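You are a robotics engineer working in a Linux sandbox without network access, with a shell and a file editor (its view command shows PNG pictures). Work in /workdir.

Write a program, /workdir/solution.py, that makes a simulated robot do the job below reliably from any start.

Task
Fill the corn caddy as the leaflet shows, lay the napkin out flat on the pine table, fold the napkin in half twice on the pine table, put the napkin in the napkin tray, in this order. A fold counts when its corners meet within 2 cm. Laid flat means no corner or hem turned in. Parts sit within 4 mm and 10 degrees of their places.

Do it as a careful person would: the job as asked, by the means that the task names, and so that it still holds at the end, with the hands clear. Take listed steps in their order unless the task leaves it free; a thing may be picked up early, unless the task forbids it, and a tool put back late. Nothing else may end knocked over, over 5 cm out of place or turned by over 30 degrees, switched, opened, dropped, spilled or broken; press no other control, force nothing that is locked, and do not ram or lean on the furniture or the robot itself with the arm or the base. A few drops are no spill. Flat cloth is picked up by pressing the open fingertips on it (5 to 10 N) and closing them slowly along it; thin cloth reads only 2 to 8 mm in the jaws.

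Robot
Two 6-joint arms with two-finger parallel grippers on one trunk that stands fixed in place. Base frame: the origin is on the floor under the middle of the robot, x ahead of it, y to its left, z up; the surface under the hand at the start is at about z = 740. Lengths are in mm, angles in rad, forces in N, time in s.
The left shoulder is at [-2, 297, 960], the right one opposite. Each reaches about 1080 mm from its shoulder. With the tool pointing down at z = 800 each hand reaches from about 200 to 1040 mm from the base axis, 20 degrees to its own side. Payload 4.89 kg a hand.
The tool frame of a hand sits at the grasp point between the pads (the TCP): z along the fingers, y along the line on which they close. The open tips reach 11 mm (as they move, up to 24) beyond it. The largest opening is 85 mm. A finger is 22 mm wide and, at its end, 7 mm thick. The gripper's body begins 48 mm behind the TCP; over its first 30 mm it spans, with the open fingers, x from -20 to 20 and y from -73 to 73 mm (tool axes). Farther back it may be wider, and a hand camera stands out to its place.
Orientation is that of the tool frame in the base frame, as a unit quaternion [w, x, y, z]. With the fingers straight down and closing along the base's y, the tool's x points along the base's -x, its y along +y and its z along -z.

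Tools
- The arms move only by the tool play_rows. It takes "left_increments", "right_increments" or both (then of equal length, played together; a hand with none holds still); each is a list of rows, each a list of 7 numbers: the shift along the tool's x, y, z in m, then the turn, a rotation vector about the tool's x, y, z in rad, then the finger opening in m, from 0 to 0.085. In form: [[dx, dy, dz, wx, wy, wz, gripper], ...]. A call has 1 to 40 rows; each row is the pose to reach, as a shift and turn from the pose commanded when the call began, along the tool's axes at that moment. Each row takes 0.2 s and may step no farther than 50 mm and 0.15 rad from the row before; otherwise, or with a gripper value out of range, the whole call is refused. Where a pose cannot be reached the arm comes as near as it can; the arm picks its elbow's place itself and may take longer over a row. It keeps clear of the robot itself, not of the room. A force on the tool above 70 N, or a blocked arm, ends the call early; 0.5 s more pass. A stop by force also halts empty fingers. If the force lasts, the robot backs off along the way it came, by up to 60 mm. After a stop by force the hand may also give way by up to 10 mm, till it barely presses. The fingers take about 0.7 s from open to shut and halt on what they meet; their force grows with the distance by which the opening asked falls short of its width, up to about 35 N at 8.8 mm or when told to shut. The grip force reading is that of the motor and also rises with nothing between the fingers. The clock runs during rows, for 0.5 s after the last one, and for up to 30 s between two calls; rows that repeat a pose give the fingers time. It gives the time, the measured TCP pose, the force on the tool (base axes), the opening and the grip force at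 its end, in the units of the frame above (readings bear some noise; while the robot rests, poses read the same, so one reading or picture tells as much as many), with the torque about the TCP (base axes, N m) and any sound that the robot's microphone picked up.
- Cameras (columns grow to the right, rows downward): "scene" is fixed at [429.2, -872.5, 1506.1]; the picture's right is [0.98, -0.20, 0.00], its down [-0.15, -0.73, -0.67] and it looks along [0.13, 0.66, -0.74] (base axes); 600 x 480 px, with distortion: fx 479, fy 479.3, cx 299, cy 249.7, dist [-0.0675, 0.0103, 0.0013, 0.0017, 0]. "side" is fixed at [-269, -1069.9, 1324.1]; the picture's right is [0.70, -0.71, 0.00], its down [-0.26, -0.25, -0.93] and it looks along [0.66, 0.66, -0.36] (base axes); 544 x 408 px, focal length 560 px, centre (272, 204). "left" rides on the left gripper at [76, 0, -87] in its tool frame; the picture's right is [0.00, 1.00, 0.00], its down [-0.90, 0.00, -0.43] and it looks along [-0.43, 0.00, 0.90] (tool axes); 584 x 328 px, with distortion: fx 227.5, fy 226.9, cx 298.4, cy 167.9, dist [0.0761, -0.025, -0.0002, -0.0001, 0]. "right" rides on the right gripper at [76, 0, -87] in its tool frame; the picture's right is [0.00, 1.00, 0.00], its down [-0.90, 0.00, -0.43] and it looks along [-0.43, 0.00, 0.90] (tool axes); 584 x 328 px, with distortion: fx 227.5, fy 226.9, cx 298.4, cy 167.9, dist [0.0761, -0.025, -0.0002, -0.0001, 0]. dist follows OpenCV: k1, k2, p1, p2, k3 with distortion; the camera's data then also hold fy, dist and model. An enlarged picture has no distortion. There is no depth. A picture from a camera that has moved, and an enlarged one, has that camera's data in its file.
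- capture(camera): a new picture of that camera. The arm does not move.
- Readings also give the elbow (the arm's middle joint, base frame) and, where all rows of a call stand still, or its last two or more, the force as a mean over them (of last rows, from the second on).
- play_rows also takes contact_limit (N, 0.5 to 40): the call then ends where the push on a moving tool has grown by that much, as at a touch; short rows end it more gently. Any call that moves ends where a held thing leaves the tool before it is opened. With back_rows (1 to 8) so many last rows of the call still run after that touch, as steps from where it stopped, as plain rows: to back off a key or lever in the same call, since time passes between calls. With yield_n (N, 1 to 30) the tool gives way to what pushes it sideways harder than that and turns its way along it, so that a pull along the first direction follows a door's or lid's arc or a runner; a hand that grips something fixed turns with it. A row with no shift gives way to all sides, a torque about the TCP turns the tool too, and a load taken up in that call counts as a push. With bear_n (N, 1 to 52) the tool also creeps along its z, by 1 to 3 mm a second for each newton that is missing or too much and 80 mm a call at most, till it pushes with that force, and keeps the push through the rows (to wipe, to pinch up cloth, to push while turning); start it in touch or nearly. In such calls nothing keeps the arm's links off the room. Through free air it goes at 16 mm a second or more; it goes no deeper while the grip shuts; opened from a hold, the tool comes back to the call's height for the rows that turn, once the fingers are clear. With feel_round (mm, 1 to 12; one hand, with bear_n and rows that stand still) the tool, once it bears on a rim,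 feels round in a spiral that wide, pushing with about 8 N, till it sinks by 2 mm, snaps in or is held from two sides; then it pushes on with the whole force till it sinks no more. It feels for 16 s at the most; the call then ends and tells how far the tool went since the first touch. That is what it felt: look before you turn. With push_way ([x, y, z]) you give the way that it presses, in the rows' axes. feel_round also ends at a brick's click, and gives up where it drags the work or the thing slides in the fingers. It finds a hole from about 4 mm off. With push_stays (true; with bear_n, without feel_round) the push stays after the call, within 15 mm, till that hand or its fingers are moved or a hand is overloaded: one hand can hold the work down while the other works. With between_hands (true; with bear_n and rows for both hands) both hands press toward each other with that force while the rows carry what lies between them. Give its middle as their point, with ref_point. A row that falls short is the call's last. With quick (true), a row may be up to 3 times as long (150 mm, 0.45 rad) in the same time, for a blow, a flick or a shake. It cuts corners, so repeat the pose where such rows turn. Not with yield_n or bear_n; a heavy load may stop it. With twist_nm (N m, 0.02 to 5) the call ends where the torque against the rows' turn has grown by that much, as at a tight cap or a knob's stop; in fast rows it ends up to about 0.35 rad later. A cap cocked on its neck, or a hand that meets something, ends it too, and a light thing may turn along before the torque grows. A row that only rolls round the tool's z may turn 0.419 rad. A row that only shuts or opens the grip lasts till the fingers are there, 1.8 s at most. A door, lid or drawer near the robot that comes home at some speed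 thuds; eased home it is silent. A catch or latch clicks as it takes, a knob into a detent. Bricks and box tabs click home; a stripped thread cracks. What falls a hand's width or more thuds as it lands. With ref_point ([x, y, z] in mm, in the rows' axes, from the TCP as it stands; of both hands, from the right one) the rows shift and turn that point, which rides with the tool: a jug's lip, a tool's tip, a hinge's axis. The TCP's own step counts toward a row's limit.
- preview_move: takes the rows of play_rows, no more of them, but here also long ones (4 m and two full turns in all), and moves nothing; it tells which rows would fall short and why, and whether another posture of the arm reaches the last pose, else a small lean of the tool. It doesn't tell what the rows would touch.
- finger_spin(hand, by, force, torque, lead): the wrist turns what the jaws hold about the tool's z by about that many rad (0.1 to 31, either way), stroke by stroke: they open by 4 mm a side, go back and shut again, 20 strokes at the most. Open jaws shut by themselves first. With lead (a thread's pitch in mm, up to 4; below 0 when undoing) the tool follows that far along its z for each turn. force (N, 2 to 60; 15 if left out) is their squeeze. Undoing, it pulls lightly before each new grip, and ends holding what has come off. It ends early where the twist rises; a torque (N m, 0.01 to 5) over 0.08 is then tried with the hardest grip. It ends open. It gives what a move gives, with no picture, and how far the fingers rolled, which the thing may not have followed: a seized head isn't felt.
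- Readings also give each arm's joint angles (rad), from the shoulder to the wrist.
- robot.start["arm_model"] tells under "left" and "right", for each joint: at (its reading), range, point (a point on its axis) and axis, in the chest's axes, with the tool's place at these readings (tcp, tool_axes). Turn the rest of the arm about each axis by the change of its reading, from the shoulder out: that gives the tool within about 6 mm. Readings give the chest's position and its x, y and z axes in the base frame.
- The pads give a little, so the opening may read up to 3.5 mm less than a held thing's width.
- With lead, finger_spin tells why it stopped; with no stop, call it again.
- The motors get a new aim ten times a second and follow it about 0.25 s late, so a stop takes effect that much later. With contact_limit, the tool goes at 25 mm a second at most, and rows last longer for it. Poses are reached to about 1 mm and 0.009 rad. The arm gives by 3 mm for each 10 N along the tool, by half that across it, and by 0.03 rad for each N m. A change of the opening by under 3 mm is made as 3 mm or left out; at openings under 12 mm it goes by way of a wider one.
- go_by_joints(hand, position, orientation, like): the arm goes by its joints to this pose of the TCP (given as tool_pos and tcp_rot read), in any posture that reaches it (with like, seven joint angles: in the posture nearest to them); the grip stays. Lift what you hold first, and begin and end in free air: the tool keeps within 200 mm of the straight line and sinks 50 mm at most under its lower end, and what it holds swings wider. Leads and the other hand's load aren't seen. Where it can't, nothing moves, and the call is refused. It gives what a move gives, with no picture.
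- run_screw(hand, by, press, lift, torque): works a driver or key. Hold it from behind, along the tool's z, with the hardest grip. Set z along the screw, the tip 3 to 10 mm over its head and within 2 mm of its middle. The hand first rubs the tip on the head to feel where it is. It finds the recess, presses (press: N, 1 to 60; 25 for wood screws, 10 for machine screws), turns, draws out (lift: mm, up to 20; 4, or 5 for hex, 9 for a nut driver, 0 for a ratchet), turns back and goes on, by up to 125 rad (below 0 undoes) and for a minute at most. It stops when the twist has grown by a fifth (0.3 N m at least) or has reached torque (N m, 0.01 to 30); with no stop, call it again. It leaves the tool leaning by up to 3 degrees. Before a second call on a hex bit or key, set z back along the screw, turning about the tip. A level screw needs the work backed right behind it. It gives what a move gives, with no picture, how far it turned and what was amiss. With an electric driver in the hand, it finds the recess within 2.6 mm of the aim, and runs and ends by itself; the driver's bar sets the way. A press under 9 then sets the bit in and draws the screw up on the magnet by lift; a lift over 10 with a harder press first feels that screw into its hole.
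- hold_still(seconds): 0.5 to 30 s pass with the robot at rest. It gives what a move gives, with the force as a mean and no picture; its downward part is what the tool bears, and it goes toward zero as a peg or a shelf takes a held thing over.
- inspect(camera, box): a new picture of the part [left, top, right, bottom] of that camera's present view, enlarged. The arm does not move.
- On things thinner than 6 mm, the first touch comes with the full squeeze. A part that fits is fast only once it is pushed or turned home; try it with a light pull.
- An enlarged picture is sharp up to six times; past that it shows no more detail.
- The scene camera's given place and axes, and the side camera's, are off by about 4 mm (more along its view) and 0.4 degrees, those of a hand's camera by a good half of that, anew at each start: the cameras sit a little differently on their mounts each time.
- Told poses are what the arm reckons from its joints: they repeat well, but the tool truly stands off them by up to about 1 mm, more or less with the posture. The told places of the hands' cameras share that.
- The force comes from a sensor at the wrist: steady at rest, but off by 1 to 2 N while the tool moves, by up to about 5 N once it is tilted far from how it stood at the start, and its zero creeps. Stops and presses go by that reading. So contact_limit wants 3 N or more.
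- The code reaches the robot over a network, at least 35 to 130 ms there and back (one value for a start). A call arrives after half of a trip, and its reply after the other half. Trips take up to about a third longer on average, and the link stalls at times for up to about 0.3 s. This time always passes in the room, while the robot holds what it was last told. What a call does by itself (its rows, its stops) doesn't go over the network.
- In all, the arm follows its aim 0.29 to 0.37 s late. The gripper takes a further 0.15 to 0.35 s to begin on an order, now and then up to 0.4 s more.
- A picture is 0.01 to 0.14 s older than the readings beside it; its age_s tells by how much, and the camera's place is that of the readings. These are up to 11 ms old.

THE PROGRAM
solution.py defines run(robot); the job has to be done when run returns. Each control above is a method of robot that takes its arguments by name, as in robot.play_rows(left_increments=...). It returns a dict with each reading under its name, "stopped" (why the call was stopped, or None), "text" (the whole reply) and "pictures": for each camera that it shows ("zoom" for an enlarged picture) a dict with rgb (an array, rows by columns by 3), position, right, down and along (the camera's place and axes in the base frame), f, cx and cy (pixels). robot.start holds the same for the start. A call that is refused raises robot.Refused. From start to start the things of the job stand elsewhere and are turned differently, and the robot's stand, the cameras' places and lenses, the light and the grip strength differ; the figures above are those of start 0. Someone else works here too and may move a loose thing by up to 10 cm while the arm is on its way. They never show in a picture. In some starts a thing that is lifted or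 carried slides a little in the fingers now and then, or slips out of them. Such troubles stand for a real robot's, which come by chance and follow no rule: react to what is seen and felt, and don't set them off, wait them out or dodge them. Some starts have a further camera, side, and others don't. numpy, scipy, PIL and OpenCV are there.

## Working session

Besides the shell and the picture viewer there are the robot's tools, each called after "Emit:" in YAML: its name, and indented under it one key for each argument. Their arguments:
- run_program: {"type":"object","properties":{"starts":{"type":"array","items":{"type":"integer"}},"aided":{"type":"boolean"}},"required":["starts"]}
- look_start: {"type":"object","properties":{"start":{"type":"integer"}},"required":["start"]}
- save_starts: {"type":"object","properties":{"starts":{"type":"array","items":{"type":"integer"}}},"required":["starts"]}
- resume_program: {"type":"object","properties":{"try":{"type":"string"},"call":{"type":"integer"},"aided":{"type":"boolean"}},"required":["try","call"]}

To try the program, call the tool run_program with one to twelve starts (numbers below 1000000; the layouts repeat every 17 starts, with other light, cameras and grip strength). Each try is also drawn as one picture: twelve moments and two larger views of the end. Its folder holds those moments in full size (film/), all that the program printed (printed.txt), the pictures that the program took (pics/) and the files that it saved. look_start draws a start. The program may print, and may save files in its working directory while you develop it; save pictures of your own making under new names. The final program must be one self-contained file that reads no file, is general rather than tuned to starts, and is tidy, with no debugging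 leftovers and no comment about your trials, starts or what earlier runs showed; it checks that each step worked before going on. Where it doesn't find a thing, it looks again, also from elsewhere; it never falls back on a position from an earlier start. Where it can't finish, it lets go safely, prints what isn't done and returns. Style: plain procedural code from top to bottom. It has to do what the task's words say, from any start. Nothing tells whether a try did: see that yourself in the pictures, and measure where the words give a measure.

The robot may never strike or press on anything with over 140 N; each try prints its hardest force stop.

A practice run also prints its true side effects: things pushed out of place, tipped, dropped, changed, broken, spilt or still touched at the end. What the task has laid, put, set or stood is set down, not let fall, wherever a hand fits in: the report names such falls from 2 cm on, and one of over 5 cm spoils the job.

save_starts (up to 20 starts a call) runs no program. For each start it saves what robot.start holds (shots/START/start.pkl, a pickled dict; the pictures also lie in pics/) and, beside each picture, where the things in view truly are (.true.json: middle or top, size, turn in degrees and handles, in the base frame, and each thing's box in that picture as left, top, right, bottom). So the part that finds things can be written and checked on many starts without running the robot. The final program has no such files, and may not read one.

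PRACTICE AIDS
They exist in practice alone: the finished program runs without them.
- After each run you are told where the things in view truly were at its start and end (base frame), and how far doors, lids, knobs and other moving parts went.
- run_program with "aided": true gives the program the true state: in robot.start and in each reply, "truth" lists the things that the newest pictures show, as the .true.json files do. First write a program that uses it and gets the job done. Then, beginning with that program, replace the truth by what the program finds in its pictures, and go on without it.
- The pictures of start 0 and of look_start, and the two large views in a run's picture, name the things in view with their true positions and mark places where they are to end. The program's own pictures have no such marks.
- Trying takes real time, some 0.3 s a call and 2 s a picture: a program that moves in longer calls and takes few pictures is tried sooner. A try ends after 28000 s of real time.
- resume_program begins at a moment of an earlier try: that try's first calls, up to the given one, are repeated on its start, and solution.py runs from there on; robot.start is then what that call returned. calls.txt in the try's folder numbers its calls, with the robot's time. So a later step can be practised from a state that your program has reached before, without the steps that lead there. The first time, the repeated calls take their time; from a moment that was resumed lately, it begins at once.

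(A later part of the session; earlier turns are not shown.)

```bash
cd /workdir; cat src/60_napkin.py
```

```text
# ---------------------------------------------------------------- looking for the tray and the napkin

def aside(hand, z):
    """A pose beside the lane that keeps this hand out of the other one's way."""
    side = 1 if hand == 'left' else -1
    return at_height(state['lane'] + (-30, side * 310), z), down(-side * 70), 85


def look_down(hand, at, back):
    """Holds a hand's camera high over the table, `back` from `at` towards its own side."""
    side, other, state['bearing'] = 1 if hand == 'left' else -1, HANDS[hand == 'left'], {}
    spot = min(at[0], state['edge'] + 336), min(at[1] + side * (back - 76), 450)
    hurry([{other: aside(other, 1000), hand: (at_height(spot, 1153), down(-side * 90), 85)}, {hand: ()}])


def square_round(centre, half, z=TABLE):
    return at_height(centre, z) + half * np.array([(1, 1, 0), (-1, 1, 0), (-1, -1, 0), (1, -1, 0)])


def footprint(base):
    return SHAPES[base['kind']]['pieces'][0]['half'] * (1, 1, 0) + (5, 5, 0) * np.array(base['kind'] == 'tray')


def find_tray():
    """Looks for the tray, first where it was last seen, and lays out the lane: the clear strip between it and the caddy."""
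    last = [state['tray']['p'][:2]] if 'tray' in state else []
    for spot in last + [state['lane'] + shift for shift in ((-50, 300), (-50, 100), (-50, 480), (100, 300))]:
        look_down('left', spot, 100)
        tray = find_base('tray', [photo(None, 'left')], spot, 330)
        if tray:
            look_down('left', tray['p'], 60)
            tray = find_base('tray', [photo(square_round(tray['p'], 165), 'left')], tray['p'], 120)
        if tray:
            state['tray'] = thing('tray', at_height(tray['p'], TABLE), turned(UP, wrap(heading(tray['R'][:, 0]), 90)))
            low = max(base['p'][1] + np.abs(base['R'][1]) @ footprint(base) for base in (state['caddy'], *state['board']))
            state['lane'][1] = (low + tray['p'][1] - np.abs(tray['R'][1]) @ footprint(tray)) / 2
            dev_tray(tray, low)  #dev
            return True
    return False


def beside(base, points):
    """How far the points lie outside the outline of the caddy, the board or the tray."""
    return (np.abs((points - base['p'][:2]) @ base['R'][:2, :2]) - footprint(base)[:2]).max(-1)


def clearance(points):
    return np.min([beside(base, points) for base in (state['caddy'], state['tray'], *state['board'])], 0)


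def room_at(points):
    """How much bare table there is round each of the points."""
    return np.minimum(points[..., 0] - state['edge'] + 4, clearance(points))


def look_at_napkin(at, back=128, z=TABLE + 2):
    """Maps the napkin from above, with its uppermost layer taken to be at height `z`."""
    hand = HANDS[int(at[1] < state['lane'][1] + 150)]
    look_down(hand, at, back)
    rgb, seen, origin = top_map(photo(square_round(at, 100 + back), hand), at, 300, z)
    cloth = cloth_map(rgb, seen, z > TABLE + 10)
    if cloth:
        cloth['origin'] = origin
    dev_view(rgb, seen, origin, cloth)  #dev
    return cloth


def find_napkin():
    """Looks for the napkin in the lane and then beside it, and once more if it was not all in view."""
    for shift in ((0, 0), (-40, 320), (0, -320), (110, 0), (0, 560)):
        cloth = look_at_napkin(state['lane'] + shift)
        if cloth and cloth['cut']:
            cloth = look_at_napkin(cloth['middle'] + cloth['origin']) or cloth
        if cloth:
            return cloth
    return None


# ---------------------------------------------------------------- holding the napkin

ON_TABLE = TABLE + TIP + 5          # TCP height with the fingertips just above the cloth
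PLATFORM = 150                      # the front of the robot's own stand
OVERHANG = 19                       # so much of the napkin sticks out over the table's edge without drooping
SCOOP = 32                          # the lean of the fingers when one of them reaches under it


def abreast(centre, facing, span, z, opening=None, rows=1, tilt=0):
    """A leg with the fingertips of both hands on a line through `centre` that lies across `facing`.

    The cameras are on the outside. Till the next look a hand may have been given a splay, which points it outwards
    and keeps its wrist off its shoulder, or half a turn, which keeps its last joint off its stop.
    """
    across = towards(facing + 90)
    leg = {'rows': rows}
    for hand, side in zip(HANDS, (1, -1)):
        lean, (spin, splay) = turned([*across, 0], -tilt), state['bearing'].get(hand, (0, 0))
        R = lean @ down(facing - side * 90 + spin, -splay)
        tip = at_height(centre + side * across * span / 2, z - TIP) + 11 * abs(towards(splay)[1]) * lean[:, 2]
        leg[hand] = (tip - TIP * R[:, 2], R, opening)
    return leg


def at_rest(rows=1):
    return {'left': (), 'right': (), 'rows': rows}


def line_of(left, right):
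    return (left + right) / 2, wrap(heading(left - right) - 90), dist(left, right)


def hands_line():
    return line_of(*[(p + TIP * R[:, 2])[:2] for p, R in map(pose, HANDS)])


def hands_for(p, q):
    """The two points as (left, right) for two hands at once, or None where the arms or the fingers have no room for that."""
    options = []
    for left, right in ((p, q), (q, p)):
        facing = line_of(left, right)[1]
        reach = max(dist(left, ARM_AXIS['left']), dist(right, ARM_AXIS['right']))
        wrists = left + 100 * unit((60, 290) - left), right + 100 * unit((60, -290) - right)
        room = min(dist(a, b) for a in (left, wrists[0]) for b in (right, wrists[1]))
        if -93 <= facing <= 112 and reach < 885 and room > 128 and room_at(np.array([p, q])).min() > 13:
            options.append((abs(facing) + reach / 10, left, right))
    return min(options, key=lambda option: option[0])[1:] if options else None


def holding(hand):
    return 0.6 < width(hand) < 20 and state['opening'][hand] == 0


def closing(opening):
    """The openings, row by row, by which the fingers shut slowly."""
    return [*np.linspace(opening, 13, int((opening - 13) / 3.3) + 1), 0, 0, 0]


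def press_shut(hands, force, resting=()):
    """Presses the open fingertips on the cloth and draws them slowly together; `resting` hands only press."""
    legs = [{**{h: () for h in resting}, **{h: (pose(h)[0] + pose(h)[1][:, 0] * 0.4 * (-1) ** k, None, gap) for h in hands}}
            for k, gap in enumerate(closing(max(state['opening'][h] for h in hands)))]
    if not glide(legs, bear_n=force):
        glide([{h: (pose(h)[0] + UP, None, 0) for h in hands}])


def come_down(left, right, opening, clear=0, tilt=0):
    """Brings the fingertips to just above two points of the cloth, and tells whether they got there."""
    centre, facing, span = line_of(left, right)
    goal = abreast(centre, facing, span, ON_TABLE + clear, rows=2, tilt=tilt)
    way = [abreast(centre, facing, max(span, 240), 900, opening), abreast(centre, facing, span, 840, tilt=tilt)]
    if clearance(np.array([left, right])).min() > 24 + opening / 2:
        hurry(way + [goal])
    elif hurry(way + [abreast(centre, facing, span, 802, tilt=tilt)]):
        glide([goal], contact_limit=15)
    if not all(dist(pose(h)[0], goal[h][0]) < 8 for h in HANDS): log('SHORT', info())  #dev
    return all(dist(pose(h)[0], goal[h][0]) < 8 for h in HANDS)


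def risen(z):
    return {h: (at_height(pose(h)[0], max(pose(h)[0][2], z)),) for h in HANDS}


def rise(z=865):
    hurry([risen(z)])


def pinch(left, right, opening, force, shifts):
    """Pinches the cloth up at two points; a hand that gets or keeps nothing tries again, wider and shifted."""
    if not come_down(left, right, opening):
        return False
    aims, hands = dict(zip(HANDS, (left, right))), HANDS
    for k in range(4):
        if k:
            aims = {h: aims[h] + shift * (h in hands) for h, shift in zip(HANDS, shifts)}
            glide([{h: (at_height(aims[h], ON_TABLE + 14),) for h in hands}, {**{h: (None, None, opening + 5 * k) for h in hands}, 'rows': 3},
                   {**{h: (at_height(aims[h], ON_TABLE),) for h in HANDS}, 'rows': 2}])
        press_shut(hands, force + 4 * bool(k))
        log('pinch', k, info())  #dev
        if max(map(width, HANDS)) > 3:
            glide([{**{h: (at_height(aims[h], ON_TABLE + 26),) for h in HANDS}, 'rows': 2}, at_rest(2)])
            log('lifted', info())  #dev
        hands = [h for h in HANDS if width(h) < 1.1]
        if not hands:
            break
    return all(holding(h) for h in HANDS)


def carry(legs, **options):
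    return glide(legs, carrying=True, **options) and all(holding(h) for h in HANDS)


def open_and_rise(opening):
    glide([{**{h: (None, None, opening) for h in HANDS}, 'rows': 3}, at_rest()])
    rise()


def let_slide_out(ahead, tilt, opening=22):
    """Opens the leaning hands off the finger that lies under the cloth, and draws that finger out forwards."""
    lean = np.radians(tilt)
    places = {h: pose(h)[0] + np.r_[-np.cos(lean) * ahead, np.sin(lean)] * opening / 2 for h in HANDS}
    upright = turned([*left_of(ahead), 0], -0.6 * tilt)
    glide([{**{h: (places[h], None, opening) for h in HANDS}, 'rows': 3}, at_rest(),
           {**{h: (places[h] + np.r_[ahead * 0.6 * tilt, 4],) for h in HANDS}, 'rows': 3},
           {h: (places[h] + np.r_[ahead * 0.45 * tilt, 95], upright @ pose(h)[1]) for h in HANDS}])


def lay_down_held():
    """Lays whatever the hands still hold of the napkin down in the lane, and lets go."""
    log('LOST', info())  #dev
    holders, lane = [h for h in HANDS if holding(h)], state['lane']
    lifted = any(pose(h)[0][2] > 850 or clearance(pose(h)[0][:2]) < 10 for h in holders)
    if lifted:
        rise(1000)
    if lifted and len(holders) == 1:
        hand, other = holders[0], HANDS[holders[0] == 'left']
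        hurry([{other: aside(other, 1080), hand: (at_height(lane - (130, 0), 1200), down(-90 if hand == 'left' else 90))}])
        glide([{hand: (at_height(lane + (190, 0), 790),)}, {hand: (at_height(lane + (200, 0), ON_TABLE + 2),)}])
    elif lifted:
        span = hands_line()[2]
        glide([abreast(lane - (90, 0), 0, span, 1100), abreast(lane + (150, 0), 0, span, ON_TABLE + 4)])
    elif holders:
        glide([{h: (at_height(pose(h)[0], ON_TABLE + 2),) for h in holders}], contact_limit=6)
    open_and_rise(50)


def slide(left, right, turn, shift, stretch=0):
    """Presses the shut fingertips on two points of the napkin, turns it about the left one and shifts it."""
    _, facing, span = line_of(left, right)
    steps = np.linspace(0, 1, 6 + int(abs(turn) / 12 + dist(shift, 0) / 30))[1:]
    path = np.array([(left + f * shift, left + f * shift - towards(facing + f * turn + 90) * (span + f * stretch)) for f in steps])
    legs = [abreast(*line_of(*points), ON_TABLE + 1) for points in path]
    return bool(hands_for(left, right) and clearance(path).min() > 13 and come_down(left, right, 0, 1) and playable(legs) and
                glide([at_rest(4), *legs, at_rest()], turn=0.148, bear_n=6))


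def slide_to_edge(outline, left, right, y=None, stretch=0):
    """Slides the napkin till the first side of its outline, given from the left, overhangs the table's edge. Gives the new outline.

    Unless that side's middle is to go to `y`, it only keeps far enough from the right shoulder to be scooped.
    """
    turn = wrap(90 - heading(outline[0] - outline[1]))
    moved = (outline - left) @ turned(UP, -turn)[:2, :2] + left
    at = moved[:2].mean(0)
    shift = (state['edge'] - OVERHANG, max(at[1], -72) if y is None else y) - at
    return moved + shift if slide(left, right, turn, shift, stretch) else None


def scoop(y, span, thick=0):
    """The legs that bring one finger of each hand before the table's edge, then under what overhangs, and then shut on that."""
    def lower_tip(x, z, lean, rows, opening=85, asked=85):
        sin, cos = towards(90 - lean)
        short = TIP - reach_of_tips(opening)
        centre = np.array([state['edge'] + x + cos * opening / 2 + sin * short, y])
        return abreast(centre, 0, span, z + TIP + sin * opening / 2 - cos * short, asked, rows, lean)
    low = TABLE - 37 + thick
    return ([lower_tip(-29, TABLE + 50, 12, 2), lower_tip(-29, TABLE + 25, 12, 1)],
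            [lower_tip(-29, low + 25, 19, 2), lower_tip(-12, low, SCOOP, 4), lower_tip(-4, low + 3, SCOOP, 2)],
            [lower_tip(-4, TABLE + 6, SCOOP, 5), lower_tip(-2, TABLE + 7, SCOOP, 1), lower_tip(0, TABLE + 8, SCOOP, 1, 85, 73),
             lower_tip(6, TABLE + 11, SCOOP, 5, 24, 13), lower_tip(7, TABLE + 12, SCOOP, 2, 2, 0)])


def splay_to_scoop(y, span):
    """Gives the hand that is nearer its shoulder the least splay with which the scoop can be made, if there is one."""
    for splay in (0, 8, 15, 22, 28, 34, 40):
        state['bearing'] = {HANDS[int(y < 0)]: (0, splay)}
        before, under, shut = scoop(y, span + 8)
        lifted = {h: (shut[-1][h][0] + (-2, 0, 55), shut[-1][h][1]) for h in HANDS}
        if playable([in_lane(150, 950, 300), *before, *under, shut[0], lifted]):
            log('splay', splay)  #dev
            return True
    state['bearing'] = {}
    return False


def take_by_faces(y, span, thick=0):
    """Scoops the overhanging side up with one finger of each hand and shuts the other one on it from above."""
    before, under, shut = scoop(y, span, thick)
    if hurry([risen(815), *before]) and glide(under):
        peek('under')  #dev
        glide([*shut, at_rest()])
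    peek('faces')  #dev
    return all(holding(h) for h in HANDS)


def room_to_scoop():
    return state['edge'] - PLATFORM > 90


# ---------------------------------------------------------------- laying the napkin flat

PATIENCE = 1100                     # seconds after which the napkin is not taken up anew
FLAP = 46                           # pinches stay this far from a hem, so that they crease no corner


def footing(cloth, point, along, opening):
    """The place near `point` where both open fingertips stand on the cloth, clear of everything else."""
    near = point + np.dstack(np.meshgrid(np.arange(-50, 51, 1.5), np.arange(-50, 51, 1.5))).reshape(-1, 2)
    half = opening / 2
    feet = near[:, None] + [a * along + b * left_of(along) for a in (-8, 0, 8) for b in (-half - 5, -half, 0, half, half + 5)]
    cover = sample(cloth['mask'], feet).mean(1) - (room_at(feet + cloth['origin']).min(1) < 8)
    return near[np.argmax(cover * 120 - dist(near, point))] + cloth['origin']


def choose_hem(cloth, way, sideways):
    """The hands' points at the best hem, its inward direction and whether it is a whole side.

    The hem that trailed when the napkin was last drawn along `way` is preferred: the other one may be turned under.
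    """
    best = None
    for score, a, b, straight in hems(cloth) if cloth['share'] > 0.33 else []:
        along = unit(b - a)
        inward = left_of(along)
        score *= 1 + (0.2 * abs(inward[1]) if sideways else 0.35 * way * inward[0]) + 0.06 * np.random.rand()
        if score > (best[0] if best else 115):
            points = hands_for(footing(cloth, a + 14 * along + FLAP * inward, along, 40),
< truncated lines 317-433 >
...e']
        slide(*hem[1], -facing, np.array([lane[0] + 175 - centre[0], np.clip(lane[1] - centre[1], -30, 30)]), 6)
        rise()


def shortfalls(cloth, sheet):
    """The places where the hem of a nearly open napkin is turned in, each with the way from there to where it belongs."""
    outline, found = cloth['outline'] + cloth['origin'], []
    rim, short = sheet['rim'].reshape(-1, 2), -sheet['excess'].ravel()
    while 6.5 < short.max() < 21 and len(found) < 4:
        place = rim[short.argmax()]
        crease = outline[dist(outline, place).argmin()]
        found.append((crease, unit(place - crease) * (short.max() + 1)))
        short[dist(rim, place) < 70] = 0
    return found


def stroke_out(crease, way):
    """Pushes a turned-up bit of the hem over outwards with the side of the shut fingertips, and smooths it down."""
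    depth, out = dist(way, 0), unit(way)
    path = np.array([at_height(crease + (front - 11) * out, ON_TABLE + up) for front, up in
                     ((-depth - 11, -1), (4 - 0.8 * depth, -1), (0, 0.4 * depth - 1), (depth + 6, 0.15 * depth))])
    hand, other = HANDS if crease[1] > state['lane'][1] else HANDS[::-1]
    log('STROKE', crease.round(), way.round(), room_at(path[:, :2]).min().round())  #dev
    if room_at(path[:, :2]).min() > 12:
        hurry([{other: aside(other, 1000), hand: (at_height(path[0], 870), down(wrap(heading(out), 180)), 0)}, {hand: (path[0] + 12 * UP,)}])
        glide([{hand: (p,)} for p in path], contact_limit=8)
        peek('stroke', hand)  #dev
        glide([{hand: (at_height(pose(hand)[0], ON_TABLE - 4),)}], contact_limit=4)
        rise()


def flaws(sheet):
    """How far the worst hem, and the worst corner, of the uppermost layer falls short."""
    short = np.clip(-sheet['excess'], 0, None)
    return short[:, 2:-2].max(), (short[:, 0] - np.hypot(short[:, 2], np.roll(short[:, -3], 1))).max()


def lay_flat(way):
    """Spreads the napkin, which was last drawn `way` along x, until it is seen to lie flat in the lane. Gives its sheet, or None.

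    A hem that trails comes out flat, so the passes go end for end; when that gains nothing, a side is taken instead.
    """
    misses, turns, share, stroked = 0, 0, 0, False
    while state['now']['clock'] < PATIENCE:
        cloth = find_napkin()
        if cloth and (way < 0 or cloth['share'] > 0.93) and cloth['outline'][:, 0].min() + cloth['origin'][0] < state['edge'] + 4:
            draw_back(cloth)
            cloth = find_napkin()
        if cloth is None:
            return None
        if dev_late(): return None  #dev
        sheet = top_layer(cloth)
        hem, corner = flaws(sheet) if sheet else (SIDE, SIDE)
        if hem < 9 and corner < 6.5 and cloth['share'] > 0.95 and hands_for(*midline(sheet)):
            return sheet
        if sheet and not stroked and shortfalls(cloth, sheet):
            for crease, short in shortfalls(cloth, sheet):
                stroke_out(crease, short)
            stroked = True
            continue
        stuck = turns > 2 or turns > 1 and cloth['share'] < share + 0.03
        near = room_to_scoop() and not stuck and end_hem(cloth, -1, 24, 250 if cloth['share'] < 0.78 else 334)
        narrow = cloth['share'] > 0.78 and not end_hem(cloth, -1, 24, 334)
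        choice = near or choose_hem(cloth, way, stuck and way or narrow)
        heap, choice = not choice, choice or choose_tips(cloth, way)
        log('TURN' if near else 'PASS', choice and not near and (choice[1].round(1), bool(choice[2]), heap))  #dev
        if not choice or misses >= 2:
            fetch(cloth)
            way, misses = 0, 0
        else:
            way = turn_over(*near) if near else spread(*choice, heap)
            misses = 0 if way else misses + 1
        turns, share, stroked = (turns + 1 if way else 3) if near else 0, cloth['share'], False
    return None


# ---------------------------------------------------------------- folding the napkin and putting it away

def midline(sheet):
    """The two points, near one first, at which the flat napkin is pinched for its first fold."""
    near, far = sheet['rim'][[1, 3], 12]
    insets = 15 - np.minimum(sheet['excess'][[1, 3], 12], 0)
    return near + insets[0] * unit(far - near), far - insets[1] * unit(far - near)


def corners_of(cloth):
    """The corners of the folded napkin: near left, near right, far right and far left."""
    box = box_of(cloth) + cloth['origin']
    near, far = np.split(box[np.argsort(box[:, 0])], 2)
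    return np.array([*near[np.argsort(-near[:, 1])], *far[np.argsort(far[:, 1])]])


def within(box, k, onward, backward):
    """The point that lies so far along the two sides of the box from its corner `k`."""
    return box[k] + onward * unit(box[(k + 1) % 4] - box[k]) + backward * unit(box[k - 1] - box[k])


def fold_over(facing, ahead, end, run, taut, bite, lean):
    """With the fold line `bite` deep in the fingers: lifts the napkin clear and draws it down along `ahead` to `end`."""
    centre, was, span = hands_line()
    hang = ON_TABLE + SIDE / 2 - bite
    start, tilt = end - run * ahead, -lean * np.sign(ahead @ towards(facing))
    held = carry([abreast(centre, was, span - 1, 800, rows=2), abreast(centre, was, span - 1, 860, rows=2),
                  abreast(centre, was, taut, hang + 18, rows=2),
                  abreast(start, facing, taut, hang + 18, rows=4), abreast(start, facing, taut, hang + 10, rows=2)])
    if held and carry([abreast(start + 0.3 * run * ahead, facing, taut, hang - 32, rows=3, tilt=0.4 * tilt),
                       abreast(end - 0.3 * run * ahead, facing, taut, 795, tilt=0.85 * tilt),
                       abreast(end - 30 * ahead, facing, taut, 778, rows=2, tilt=tilt),
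                       abreast(end, facing, taut, ON_TABLE + 5, rows=2, tilt=tilt)]):
        let_slide_out(ahead, lean)
    else:
        lay_down_held()


def half_gap(half):
    """How far the upper corners of the halved napkin are from those beneath, going by how the lower layer stands out."""
    rim, excess = half['rim'], half['excess']
    along = unit(rim[2, -1] - rim[2, 0])
    gaps = []
    for skew, end, hem, fold in (((rim[0, 0] - rim[2, -1]) @ along, excess[3, 21], excess[0, 2], np.median(excess[2, 15:23])),
                                 ((rim[2, 0] - rim[0, -1]) @ along, excess[1, 3], excess[0, 22], np.median(excess[2, 2:10]))):
        gaps.append(np.hypot(end if end > 3 else max(skew - 3, 0), hem if hem > 3 else 2 * max(fold, 0)))
    log('gap', np.round(gaps), np.round([half['beyond'], flaws(half)[1]]))  #dev
    return max(gaps)


def first_fold(sheet):
    """Folds the flat napkin over the midline that runs away from the robot. Gives its corners if they meet."""
    points, state['bearing'] = midline(sheet), {'right': (180, 0)}
    along = unit(points[0] - points[1])
    if not pinch(*points, 42, 12, (-4 * along, 4 * along)):
        return lay_down_held()
    end = state['lane'] + (-38, -50)
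    end[1] = min(end[1], ARM_AXIS['right'][1] + np.sqrt(876 ** 2 - (end[0] + 100) ** 2) - 220)
    fold_over(90, towards(-90), end, 220, hands_line()[2] + SIDE - 32 - dist(*points), 17, 30)
    cloth = look_at_napkin(end + (8, 70), 110, TABLE + 4)
    half = cloth and top_layer(cloth, 1, sheet['red_corner'])
    return corners_of(cloth) if half and half_gap(half) < 13 and half['beyond'] < 25 and flaws(half)[1] < 11 and half['excess'][2, [0, -1]].min() > -8 else None


def quarter_gap(quarter, mirrored=False):
    """How far apart the four corners of the folded napkin are, going by how the lower layers stand out round the top one."""
    excess = quarter['excess'][[0, 3, 2, 1], ::-1] if mirrored else quarter['excess']
    lengthwise = max(excess[3, 19:22].max(), 0) + 2 * max(excess[1, 3:6].mean() + 1, 0)
    crosswise = max(excess[0, 3:6].max(), 0) + max(excess[2, 19:22].max() + 1, 0)
    log('gap', np.round([excess[3, 19:22].max(), excess[1, 3:6].mean(), excess[0, 3:6].max(), excess[2, 19:22].max(), quarter['beyond'], np.hypot(lengthwise, crosswise)]))  #dev
    return np.hypot(lengthwise, crosswise)


def overhang_end(box, red_corner):
    """Slides the halved napkin till its near end is seen to overhang the table's edge. Gives its corners then."""
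    for attempt in range(3):
        box = slide_to_edge(box, within(box, 0, 18, 29), within(box, 1, 29, 18))
        rise()
        cloth = box is not None and look_at_napkin(box.mean(0), 110, TABLE + 4)
        half = cloth and top_layer(cloth, 1, red_corner)
        if not half:
            return None
        box = half['rim'][:, -1]
        log('overhang', (state['edge'] - box[:2, 0]).round())  #dev
        if np.abs(state['edge'] - OVERHANG - box[:2, 0]).max() < 6 + attempt:
            break
    return box


def fold_end_over(box, red_corner):
    """Takes the near end of the halved napkin by its faces and lays it on the far end. Gives the middle of the result."""
    box = overhang_end(box, red_corner)
    if box is None:
        return None
    hurry([abreast(box[:2].mean(0) + (60, 0), 0, 240, 950, 85)])
    if not take_by_faces(box[:2, 1].mean(), dist(*box[:2]) - 32):
        return lay_down_held()
    (centre, _, span), (end, facing, _) = hands_line(), line_of(box[3], box[2])
    way = end - 20 * towards(facing) - centre
    if not carry([abreast(centre + f * way, f * facing, span + 5, TABLE + TIP + z, None, rows, tilt) for f, z, tilt, rows in
                  ((0.1, 50, 24, 2), (0.43, 147, 10, 4), (0.53, 147, 0, 2), (0.72, 112, -15, 3), (0.87, 65, -25, 3), (1, 15, -30, 3))]):
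        return lay_down_held()
    let_slide_out(towards(facing), 30)
    return end - (SIDE / 4, 0)


def fold_by_midline(box):
    """Folds the halved napkin over its short midline, for want of room at the table's edge. Gives the middle of the result.

    The right hand pinches at the folded edge. The left one shuts on the open edge while the right one
    drags the napkin along, so that the table doesn't hold the lower layer back.
    """
    left, right = box[[0, 3]].mean(0), box[[1, 2]].mean(0)
    along, opening = unit(right - left), 51
    if not come_down(left + 19 * along, right - 12 * along, opening):
        return lay_down_held()
    press_shut(['right'], 10, ['left'])
    p, q = pose('left')[0], pose('right')[0]
    glide([at_rest()] + [{'left': (p + at_height(6 * k * along, 0), None, gap), 'right': (q + at_height((6 * k + 3) * along, 0),)}
                         for k, gap in enumerate([opening] + closing(opening), 1)] + [at_rest()], bear_n=14)
    fold_over(0, towards(180), state['lane'] + (-120, 10), 300, hands_line()[2] - 1, 22, 30)
    return state['lane'] + (-50, 10)


def second_fold(box, red_corner):
    """Folds the halved napkin again, with the fold towards the robot. Gives its corners if they meet."""
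    at = fold_end_over(box, red_corner) if room_to_scoop() else fold_by_midline(box)
    cloth = at is not None and look_at_napkin(at, 50, TABLE + 7)
    quarter = cloth and top_layer(cloth, 2, -red_corner if room_to_scoop() else red_corner)
    return corners_of(cloth) if quarter and quarter_gap(quarter) < 14.5 else None


def take_first_fold(box):
    """Turns the folded napkin so that its first fold overhangs the table's edge, and takes that by its faces."""
    box = slide_to_edge(np.roll(box, -1, 0), within(box, 0, 20, 32), within(box, 2, 31, 20))
    return box is not None and take_by_faces(box[1, 1] + 82, 134, 5)


def shove_up_fold(box):
    """Holds the folded napkin down with one finger of each hand while the other shoves its last fold up against it."""
    inward = at_height(left_of(unit(box[1] - box[0])), 0)
    if come_down(within(box, 0, 16, 12), within(box, 1, 12, 16), 36, 4, 6):
        glide([{h: (pose(h)[0] + inward * (36 - max(gap, 6)) / 2, None, gap) for h in HANDS} for gap in [36] + closing(36)], bear_n=8)
    return all(holding(h) for h in HANDS)


def tray_path(span, way, back, splay):
    """The legs that draw the hanging napkin into the tray, `way` along it from `back` behind its middle, and then rise from it."""
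    tray, facing = state['tray']['p'][:2], heading(state['tray']['R'][:, 0])
    state['bearing'] = {hand: (0, splay) for hand in HANDS}
    return [abreast(tray + forward * way * towards(facing), facing, span, z, None, rows, -way * lean) for forward, z, lean, rows in
            ((-back - 5, 975, 28, 1), (-back, 938, 28, 3), (-back * 0.6 - 8, 920, 28, 2), (-42, 888, 24, 2), (4, 838, 20, 2),
             (46, 800, 16, 2), (68, ON_TABLE + 15, 15, 2), (78, ON_TABLE + 110, 6, 1))]


def into_tray(box, red_corner):
    """Draws the folded napkin in over the tray's rim, which keeps its free edges straight. Tells whether it lies folded there."""
    if not (find_tray() and (take_first_fold(box) if room_to_scoop() else shove_up_fold(box))):
        return lay_down_held()
    centre, was, span = hands_line()
    tray, facing = state['tray']['p'][:2], heading(state['tray']['R'][:, 0])
    lift = [abreast(centre + (25, 0), was, span, 815, rows=2, tilt=22), abreast(centre + (110, 0), was, span, 975, tilt=15)]
    options = [(way, back, splay) for way, back in ((1, 140), (1, 115), (-1, 140), (-1, 115), (1, 90)) for splay in (0, -15)]
    way, back, splay = next(((way, back, splay) for way, back, splay in options if
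                             playable(lift[1:] + tray_path(span - 5, way, back + 12, splay))), options[-2])
    log('way', way, back, splay)  #dev
    ahead, path = way * towards(facing), tray_path(span, way, back, splay)
    if not (carry(lift + path[:2]) and carry(path[2:-1])):
        return lay_down_held()
    let_slide_out(ahead, 15, 30)
    (x, y), side = red_corner, towards(facing + 90)
    red_corner, hems_side = (y * ahead - way * x * side, -ahead) if room_to_scoop() else (way * x * ahead + y * side, side)
    cloth = look_at_napkin(tray, 50, TABLE + 13)
    quarter = cloth and top_layer(cloth, 2, red_corner, hems_side)
    return bool(quarter and quarter_gap(quarter, way > 0) < 17.5 and
                beside(state['tray'], cloth['outline'] + cloth['origin']).max() < 0)


def put_napkin_away():
    """Lays the napkin flat, folds it twice and puts it in the tray, starting over when a step fails. Gives what is not done."""
    state['lane'] = np.array([state['edge'] + 230, state['caddy']['p'][1] + 320])
    if not find_tray():
        return 'the tray was not found, and the napkin was left alone'
    for attempt in range(6):
        sheet = lay_flat(-1 if attempt else 0)
        if sheet is None:
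            return 'the napkin is not laid flat, folded or put in its tray'
        log('FOLD1')  #dev
        half = first_fold(sheet)
        if half is not None: log('FOLD2')  #dev
        quarter = None if half is None else second_fold(half, sheet['red_corner'])
        if quarter is not None: log('TRAY')  #dev
        if quarter is not None and into_tray(quarter, sheet['red_corner']):
            return None
    return 'the napkin is not neatly folded in its tray'
```

```bash
cd /workdir; sed -n 312,440p src/60_napkin.py
```

```text
        along = unit(b - a)
        inward = left_of(along)
        score *= 1 + (0.2 * abs(inward[1]) if sideways else 0.35 * way * inward[0]) + 0.06 * np.random.rand()
        if score > (best[0] if best else 115):
            points = hands_for(footing(cloth, a + 14 * along + FLAP * inward, along, 40),
                               footing(cloth, b - 14 * along + FLAP * inward, along, 40))
            if points:
                best = score, points, inward, dist(a, b) > 305 and straight > 0.9
    return best and best[1:]


def choose_tips(cloth, way):
    """The hands' points near two tips of a heap that have all the rest on one side, and the way to that rest."""
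    points, sharp = tips(cloth)
    best = None
    for i in range(len(points)):
        for j in range(i):
            along = unit(points[i] - points[j])
            inward = left_of(along) * np.sign((cloth['middle'] - points[i]) @ left_of(along))
            score = sharp[i] + sharp[j] + ((cloth['outline'] - points[i]) @ inward).min() / 200 + way * inward[0] / 8 + np.random.rand() / 12
            if dist(points[i], points[j]) > 140 and (best is None or score > best[0]):
                inset = 36 if dist(points[i], points[j]) > 190 else 20
                pair = hands_for(*[footing(cloth, p + inset * unit(cloth['middle'] - p), along, 44) for p in points[[i, j]]])
                if pair:
                    best = score, pair, inward, False
    return best and best[1:]


def fetch(cloth):
    """Takes the napkin by one hand, from the table or out of the tray, and drapes it along the lane."""
    depth = cv2.distanceTransform(cloth['mask'], cv2.DIST_L2, 5)
    spots = np.argwhere(depth > min(30, depth.max() - 1))[:, ::-1]
    places = spots + cloth['origin']
    room = np.clip(np.maximum(room_at(places), -beside(state['tray'], places) - 11), 0, 45)
    place = places[np.argmax(8 * room + dist(spots, cloth['middle']) + (spots @ np.random.randn(2)) / 8)]
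    hand, other = sorted(HANDS, key=lambda h: dist(place, ARM_AXIS[h]))
    log('FETCH', hand, place.round())  #dev
    hurry([{other: aside(other, 1050), hand: (at_height(place, 950), down(-90 if hand == 'left' else 90), 52)},
           {hand: (at_height(place, 805),)}])
    glide([{hand: (at_height(place, ON_TABLE - 4),)}], contact_limit=4)
    press_shut([hand], 10)
    glide([{hand: (at_height(place, 1120),)}], carrying=True)
    lay_down_held()


def in_lane(x, z, span, tilt=0, rows=1):
    """A leg with both hands abreast in the lane, `x` behind the table's edge."""
    return abreast(np.array([state['edge'] + x, state['lane'][1]]), 0, span, z, None, rows, tilt)


def over_the_edge(span, length):
    """The legs that lower the hanging napkin in front of the table and start it back over the edge, so that its end trails."""
    z = TABLE + TIP + length - 80
    return [in_lane(-25, z, span, -15, 3), in_lane(70, z + 10, span, -15, 3), in_lane(180, z - 15, span, -15, 3)]


def spread(points, inward, whole_side, heap):
    """Lifts the napkin by two points and drapes it along the lane. Gives the way it was drawn along x, or 0.

    Where the fingers can't reach under the table's edge, a whole near side is drawn back to hang over that edge.
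    """
    along = unit(points[0] - points[1])
    way = -1 if whole_side and inward[0] > 0.5 and not room_to_scoop() and np.random.rand() < 0.8 else 1
    if not pinch(*points, 44 if heap else 40, 9, (3 * inward - 4 * along, 3 * inward + 4 * along)):
        lay_down_held()
        return 0
    centre, facing, span = hands_line()
    x, top, tilt = (416, 1095, 0) if way < 0 else (-25, 1100 if whole_side else 1185, -15)
    over = centre + 90 * inward
    over[0] = np.clip(over[0], state['edge'] + 35, state['edge'] + 370)
    held = carry([abreast(centre + 20 * inward, facing, span - 5, 830, rows=2), abreast(over, 0.7 * facing, span - 6, 1060),
                  in_lane(x, top, max(span - 7, 150), tilt)], step=70, turn=0.22, quick=True)
    if held and not whole_side:
        glide([in_lane(x, top, SIDE - 5, tilt)], contact_limit=3)
        span = hands_line()[2] - 6
    if way < 0:
        legs = [in_lane(x, 1070, span - 4, rows=2), in_lane(38, 810, span - 3, -15), in_lane(-12, ON_TABLE + 9, span - 2, -20, 2)]
    else:
        end = 375 if heap else 400
        legs = over_the_edge(span - 4, 290 if whole_side else 340) + [
            in_lane(end - 40, 818, span - 3, -5), in_lane(end, 806, span - 2, rows=2), in_lane(end - 18, ON_TABLE + 2, span - 2, rows=3)]
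    if not (held and carry(legs)):
        lay_down_held()
        return 0
    open_and_rise(44)
    return way


def end_hem(cloth, way, inset, least):
    """The ends, left one first, of a hem of that least length that faces `way` along x, and two points `inset` behind it to press on."""
    for _, a, b, straight in hems(cloth) if cloth['share'] > 0.48 else []:
        inward = left_of(unit(b - a))
        if -way * inward[0] > 0.8 and dist(a, b) > least and straight > 0.8:
            ends = []
            for p, q in ((a, b), (b, a))[::-way]:
                along, off = (cloth['outline'] - p) @ unit(q - p), (cloth['outline'] - p) @ inward
                ends.append(p + inward * np.median(off[(along > 10) & (along < 40) & (off < 40)]))
            ends = np.array(ends) + cloth['origin']
            lines = [p + inset * inward + np.arange(18, 60, 2)[:, None] * unit(q - p) for p, q in (ends, ends[::-1])]
            return ends, [line[np.argmax(clearance(line) > 16)] for line in lines]
    return None


def turn_over(ends, points):
    """Takes the near hem by its faces, which creases nothing, and lays the napkin down on its other side."""
    y, span, end = state['lane'][1], min(dist(*ends), SIDE) - 38, min(388, 762 - state['edge'])
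    if not splay_to_scoop(y, span):
        return 0
    if not (slide_to_edge(ends, *points, y, 4) is not None and take_by_faces(y, span) and
            carry([in_lane(35, 812, span, 20, 2), in_lane(70, 1030, span, 8), in_lane(-25, 1135, span, -15)], step=70, quick=True) and
            carry(over_the_edge(span, SIDE - 18) + [in_lane(end - 48, 826, span, -24), in_lane(end, 779, span, -30, 3)])):
        lay_down_held()
        return 0
    let_slide_out(towards(0), 30)
    return 1


def draw_back(cloth):
    """Draws a napkin that hangs over the table's edge back on to the table by its far corners."""
    hem = end_hem(cloth, 1, 12, 260)
    if hem:
        (centre, facing, _), lane = line_of(*hem[1]), state['lane']
        slide(*hem[1], -facing, np.array([lane[0] + 175 - centre[0], np.clip(lane[1] - centre[1], -30, 30)]), 6)
        rise()


def shortfalls(cloth, sheet):
    """The places where the hem of a nearly open napkin is turned in, each with the way from there to where it belongs."""
    outline, found = cloth['outline'] + cloth['origin'], []
```

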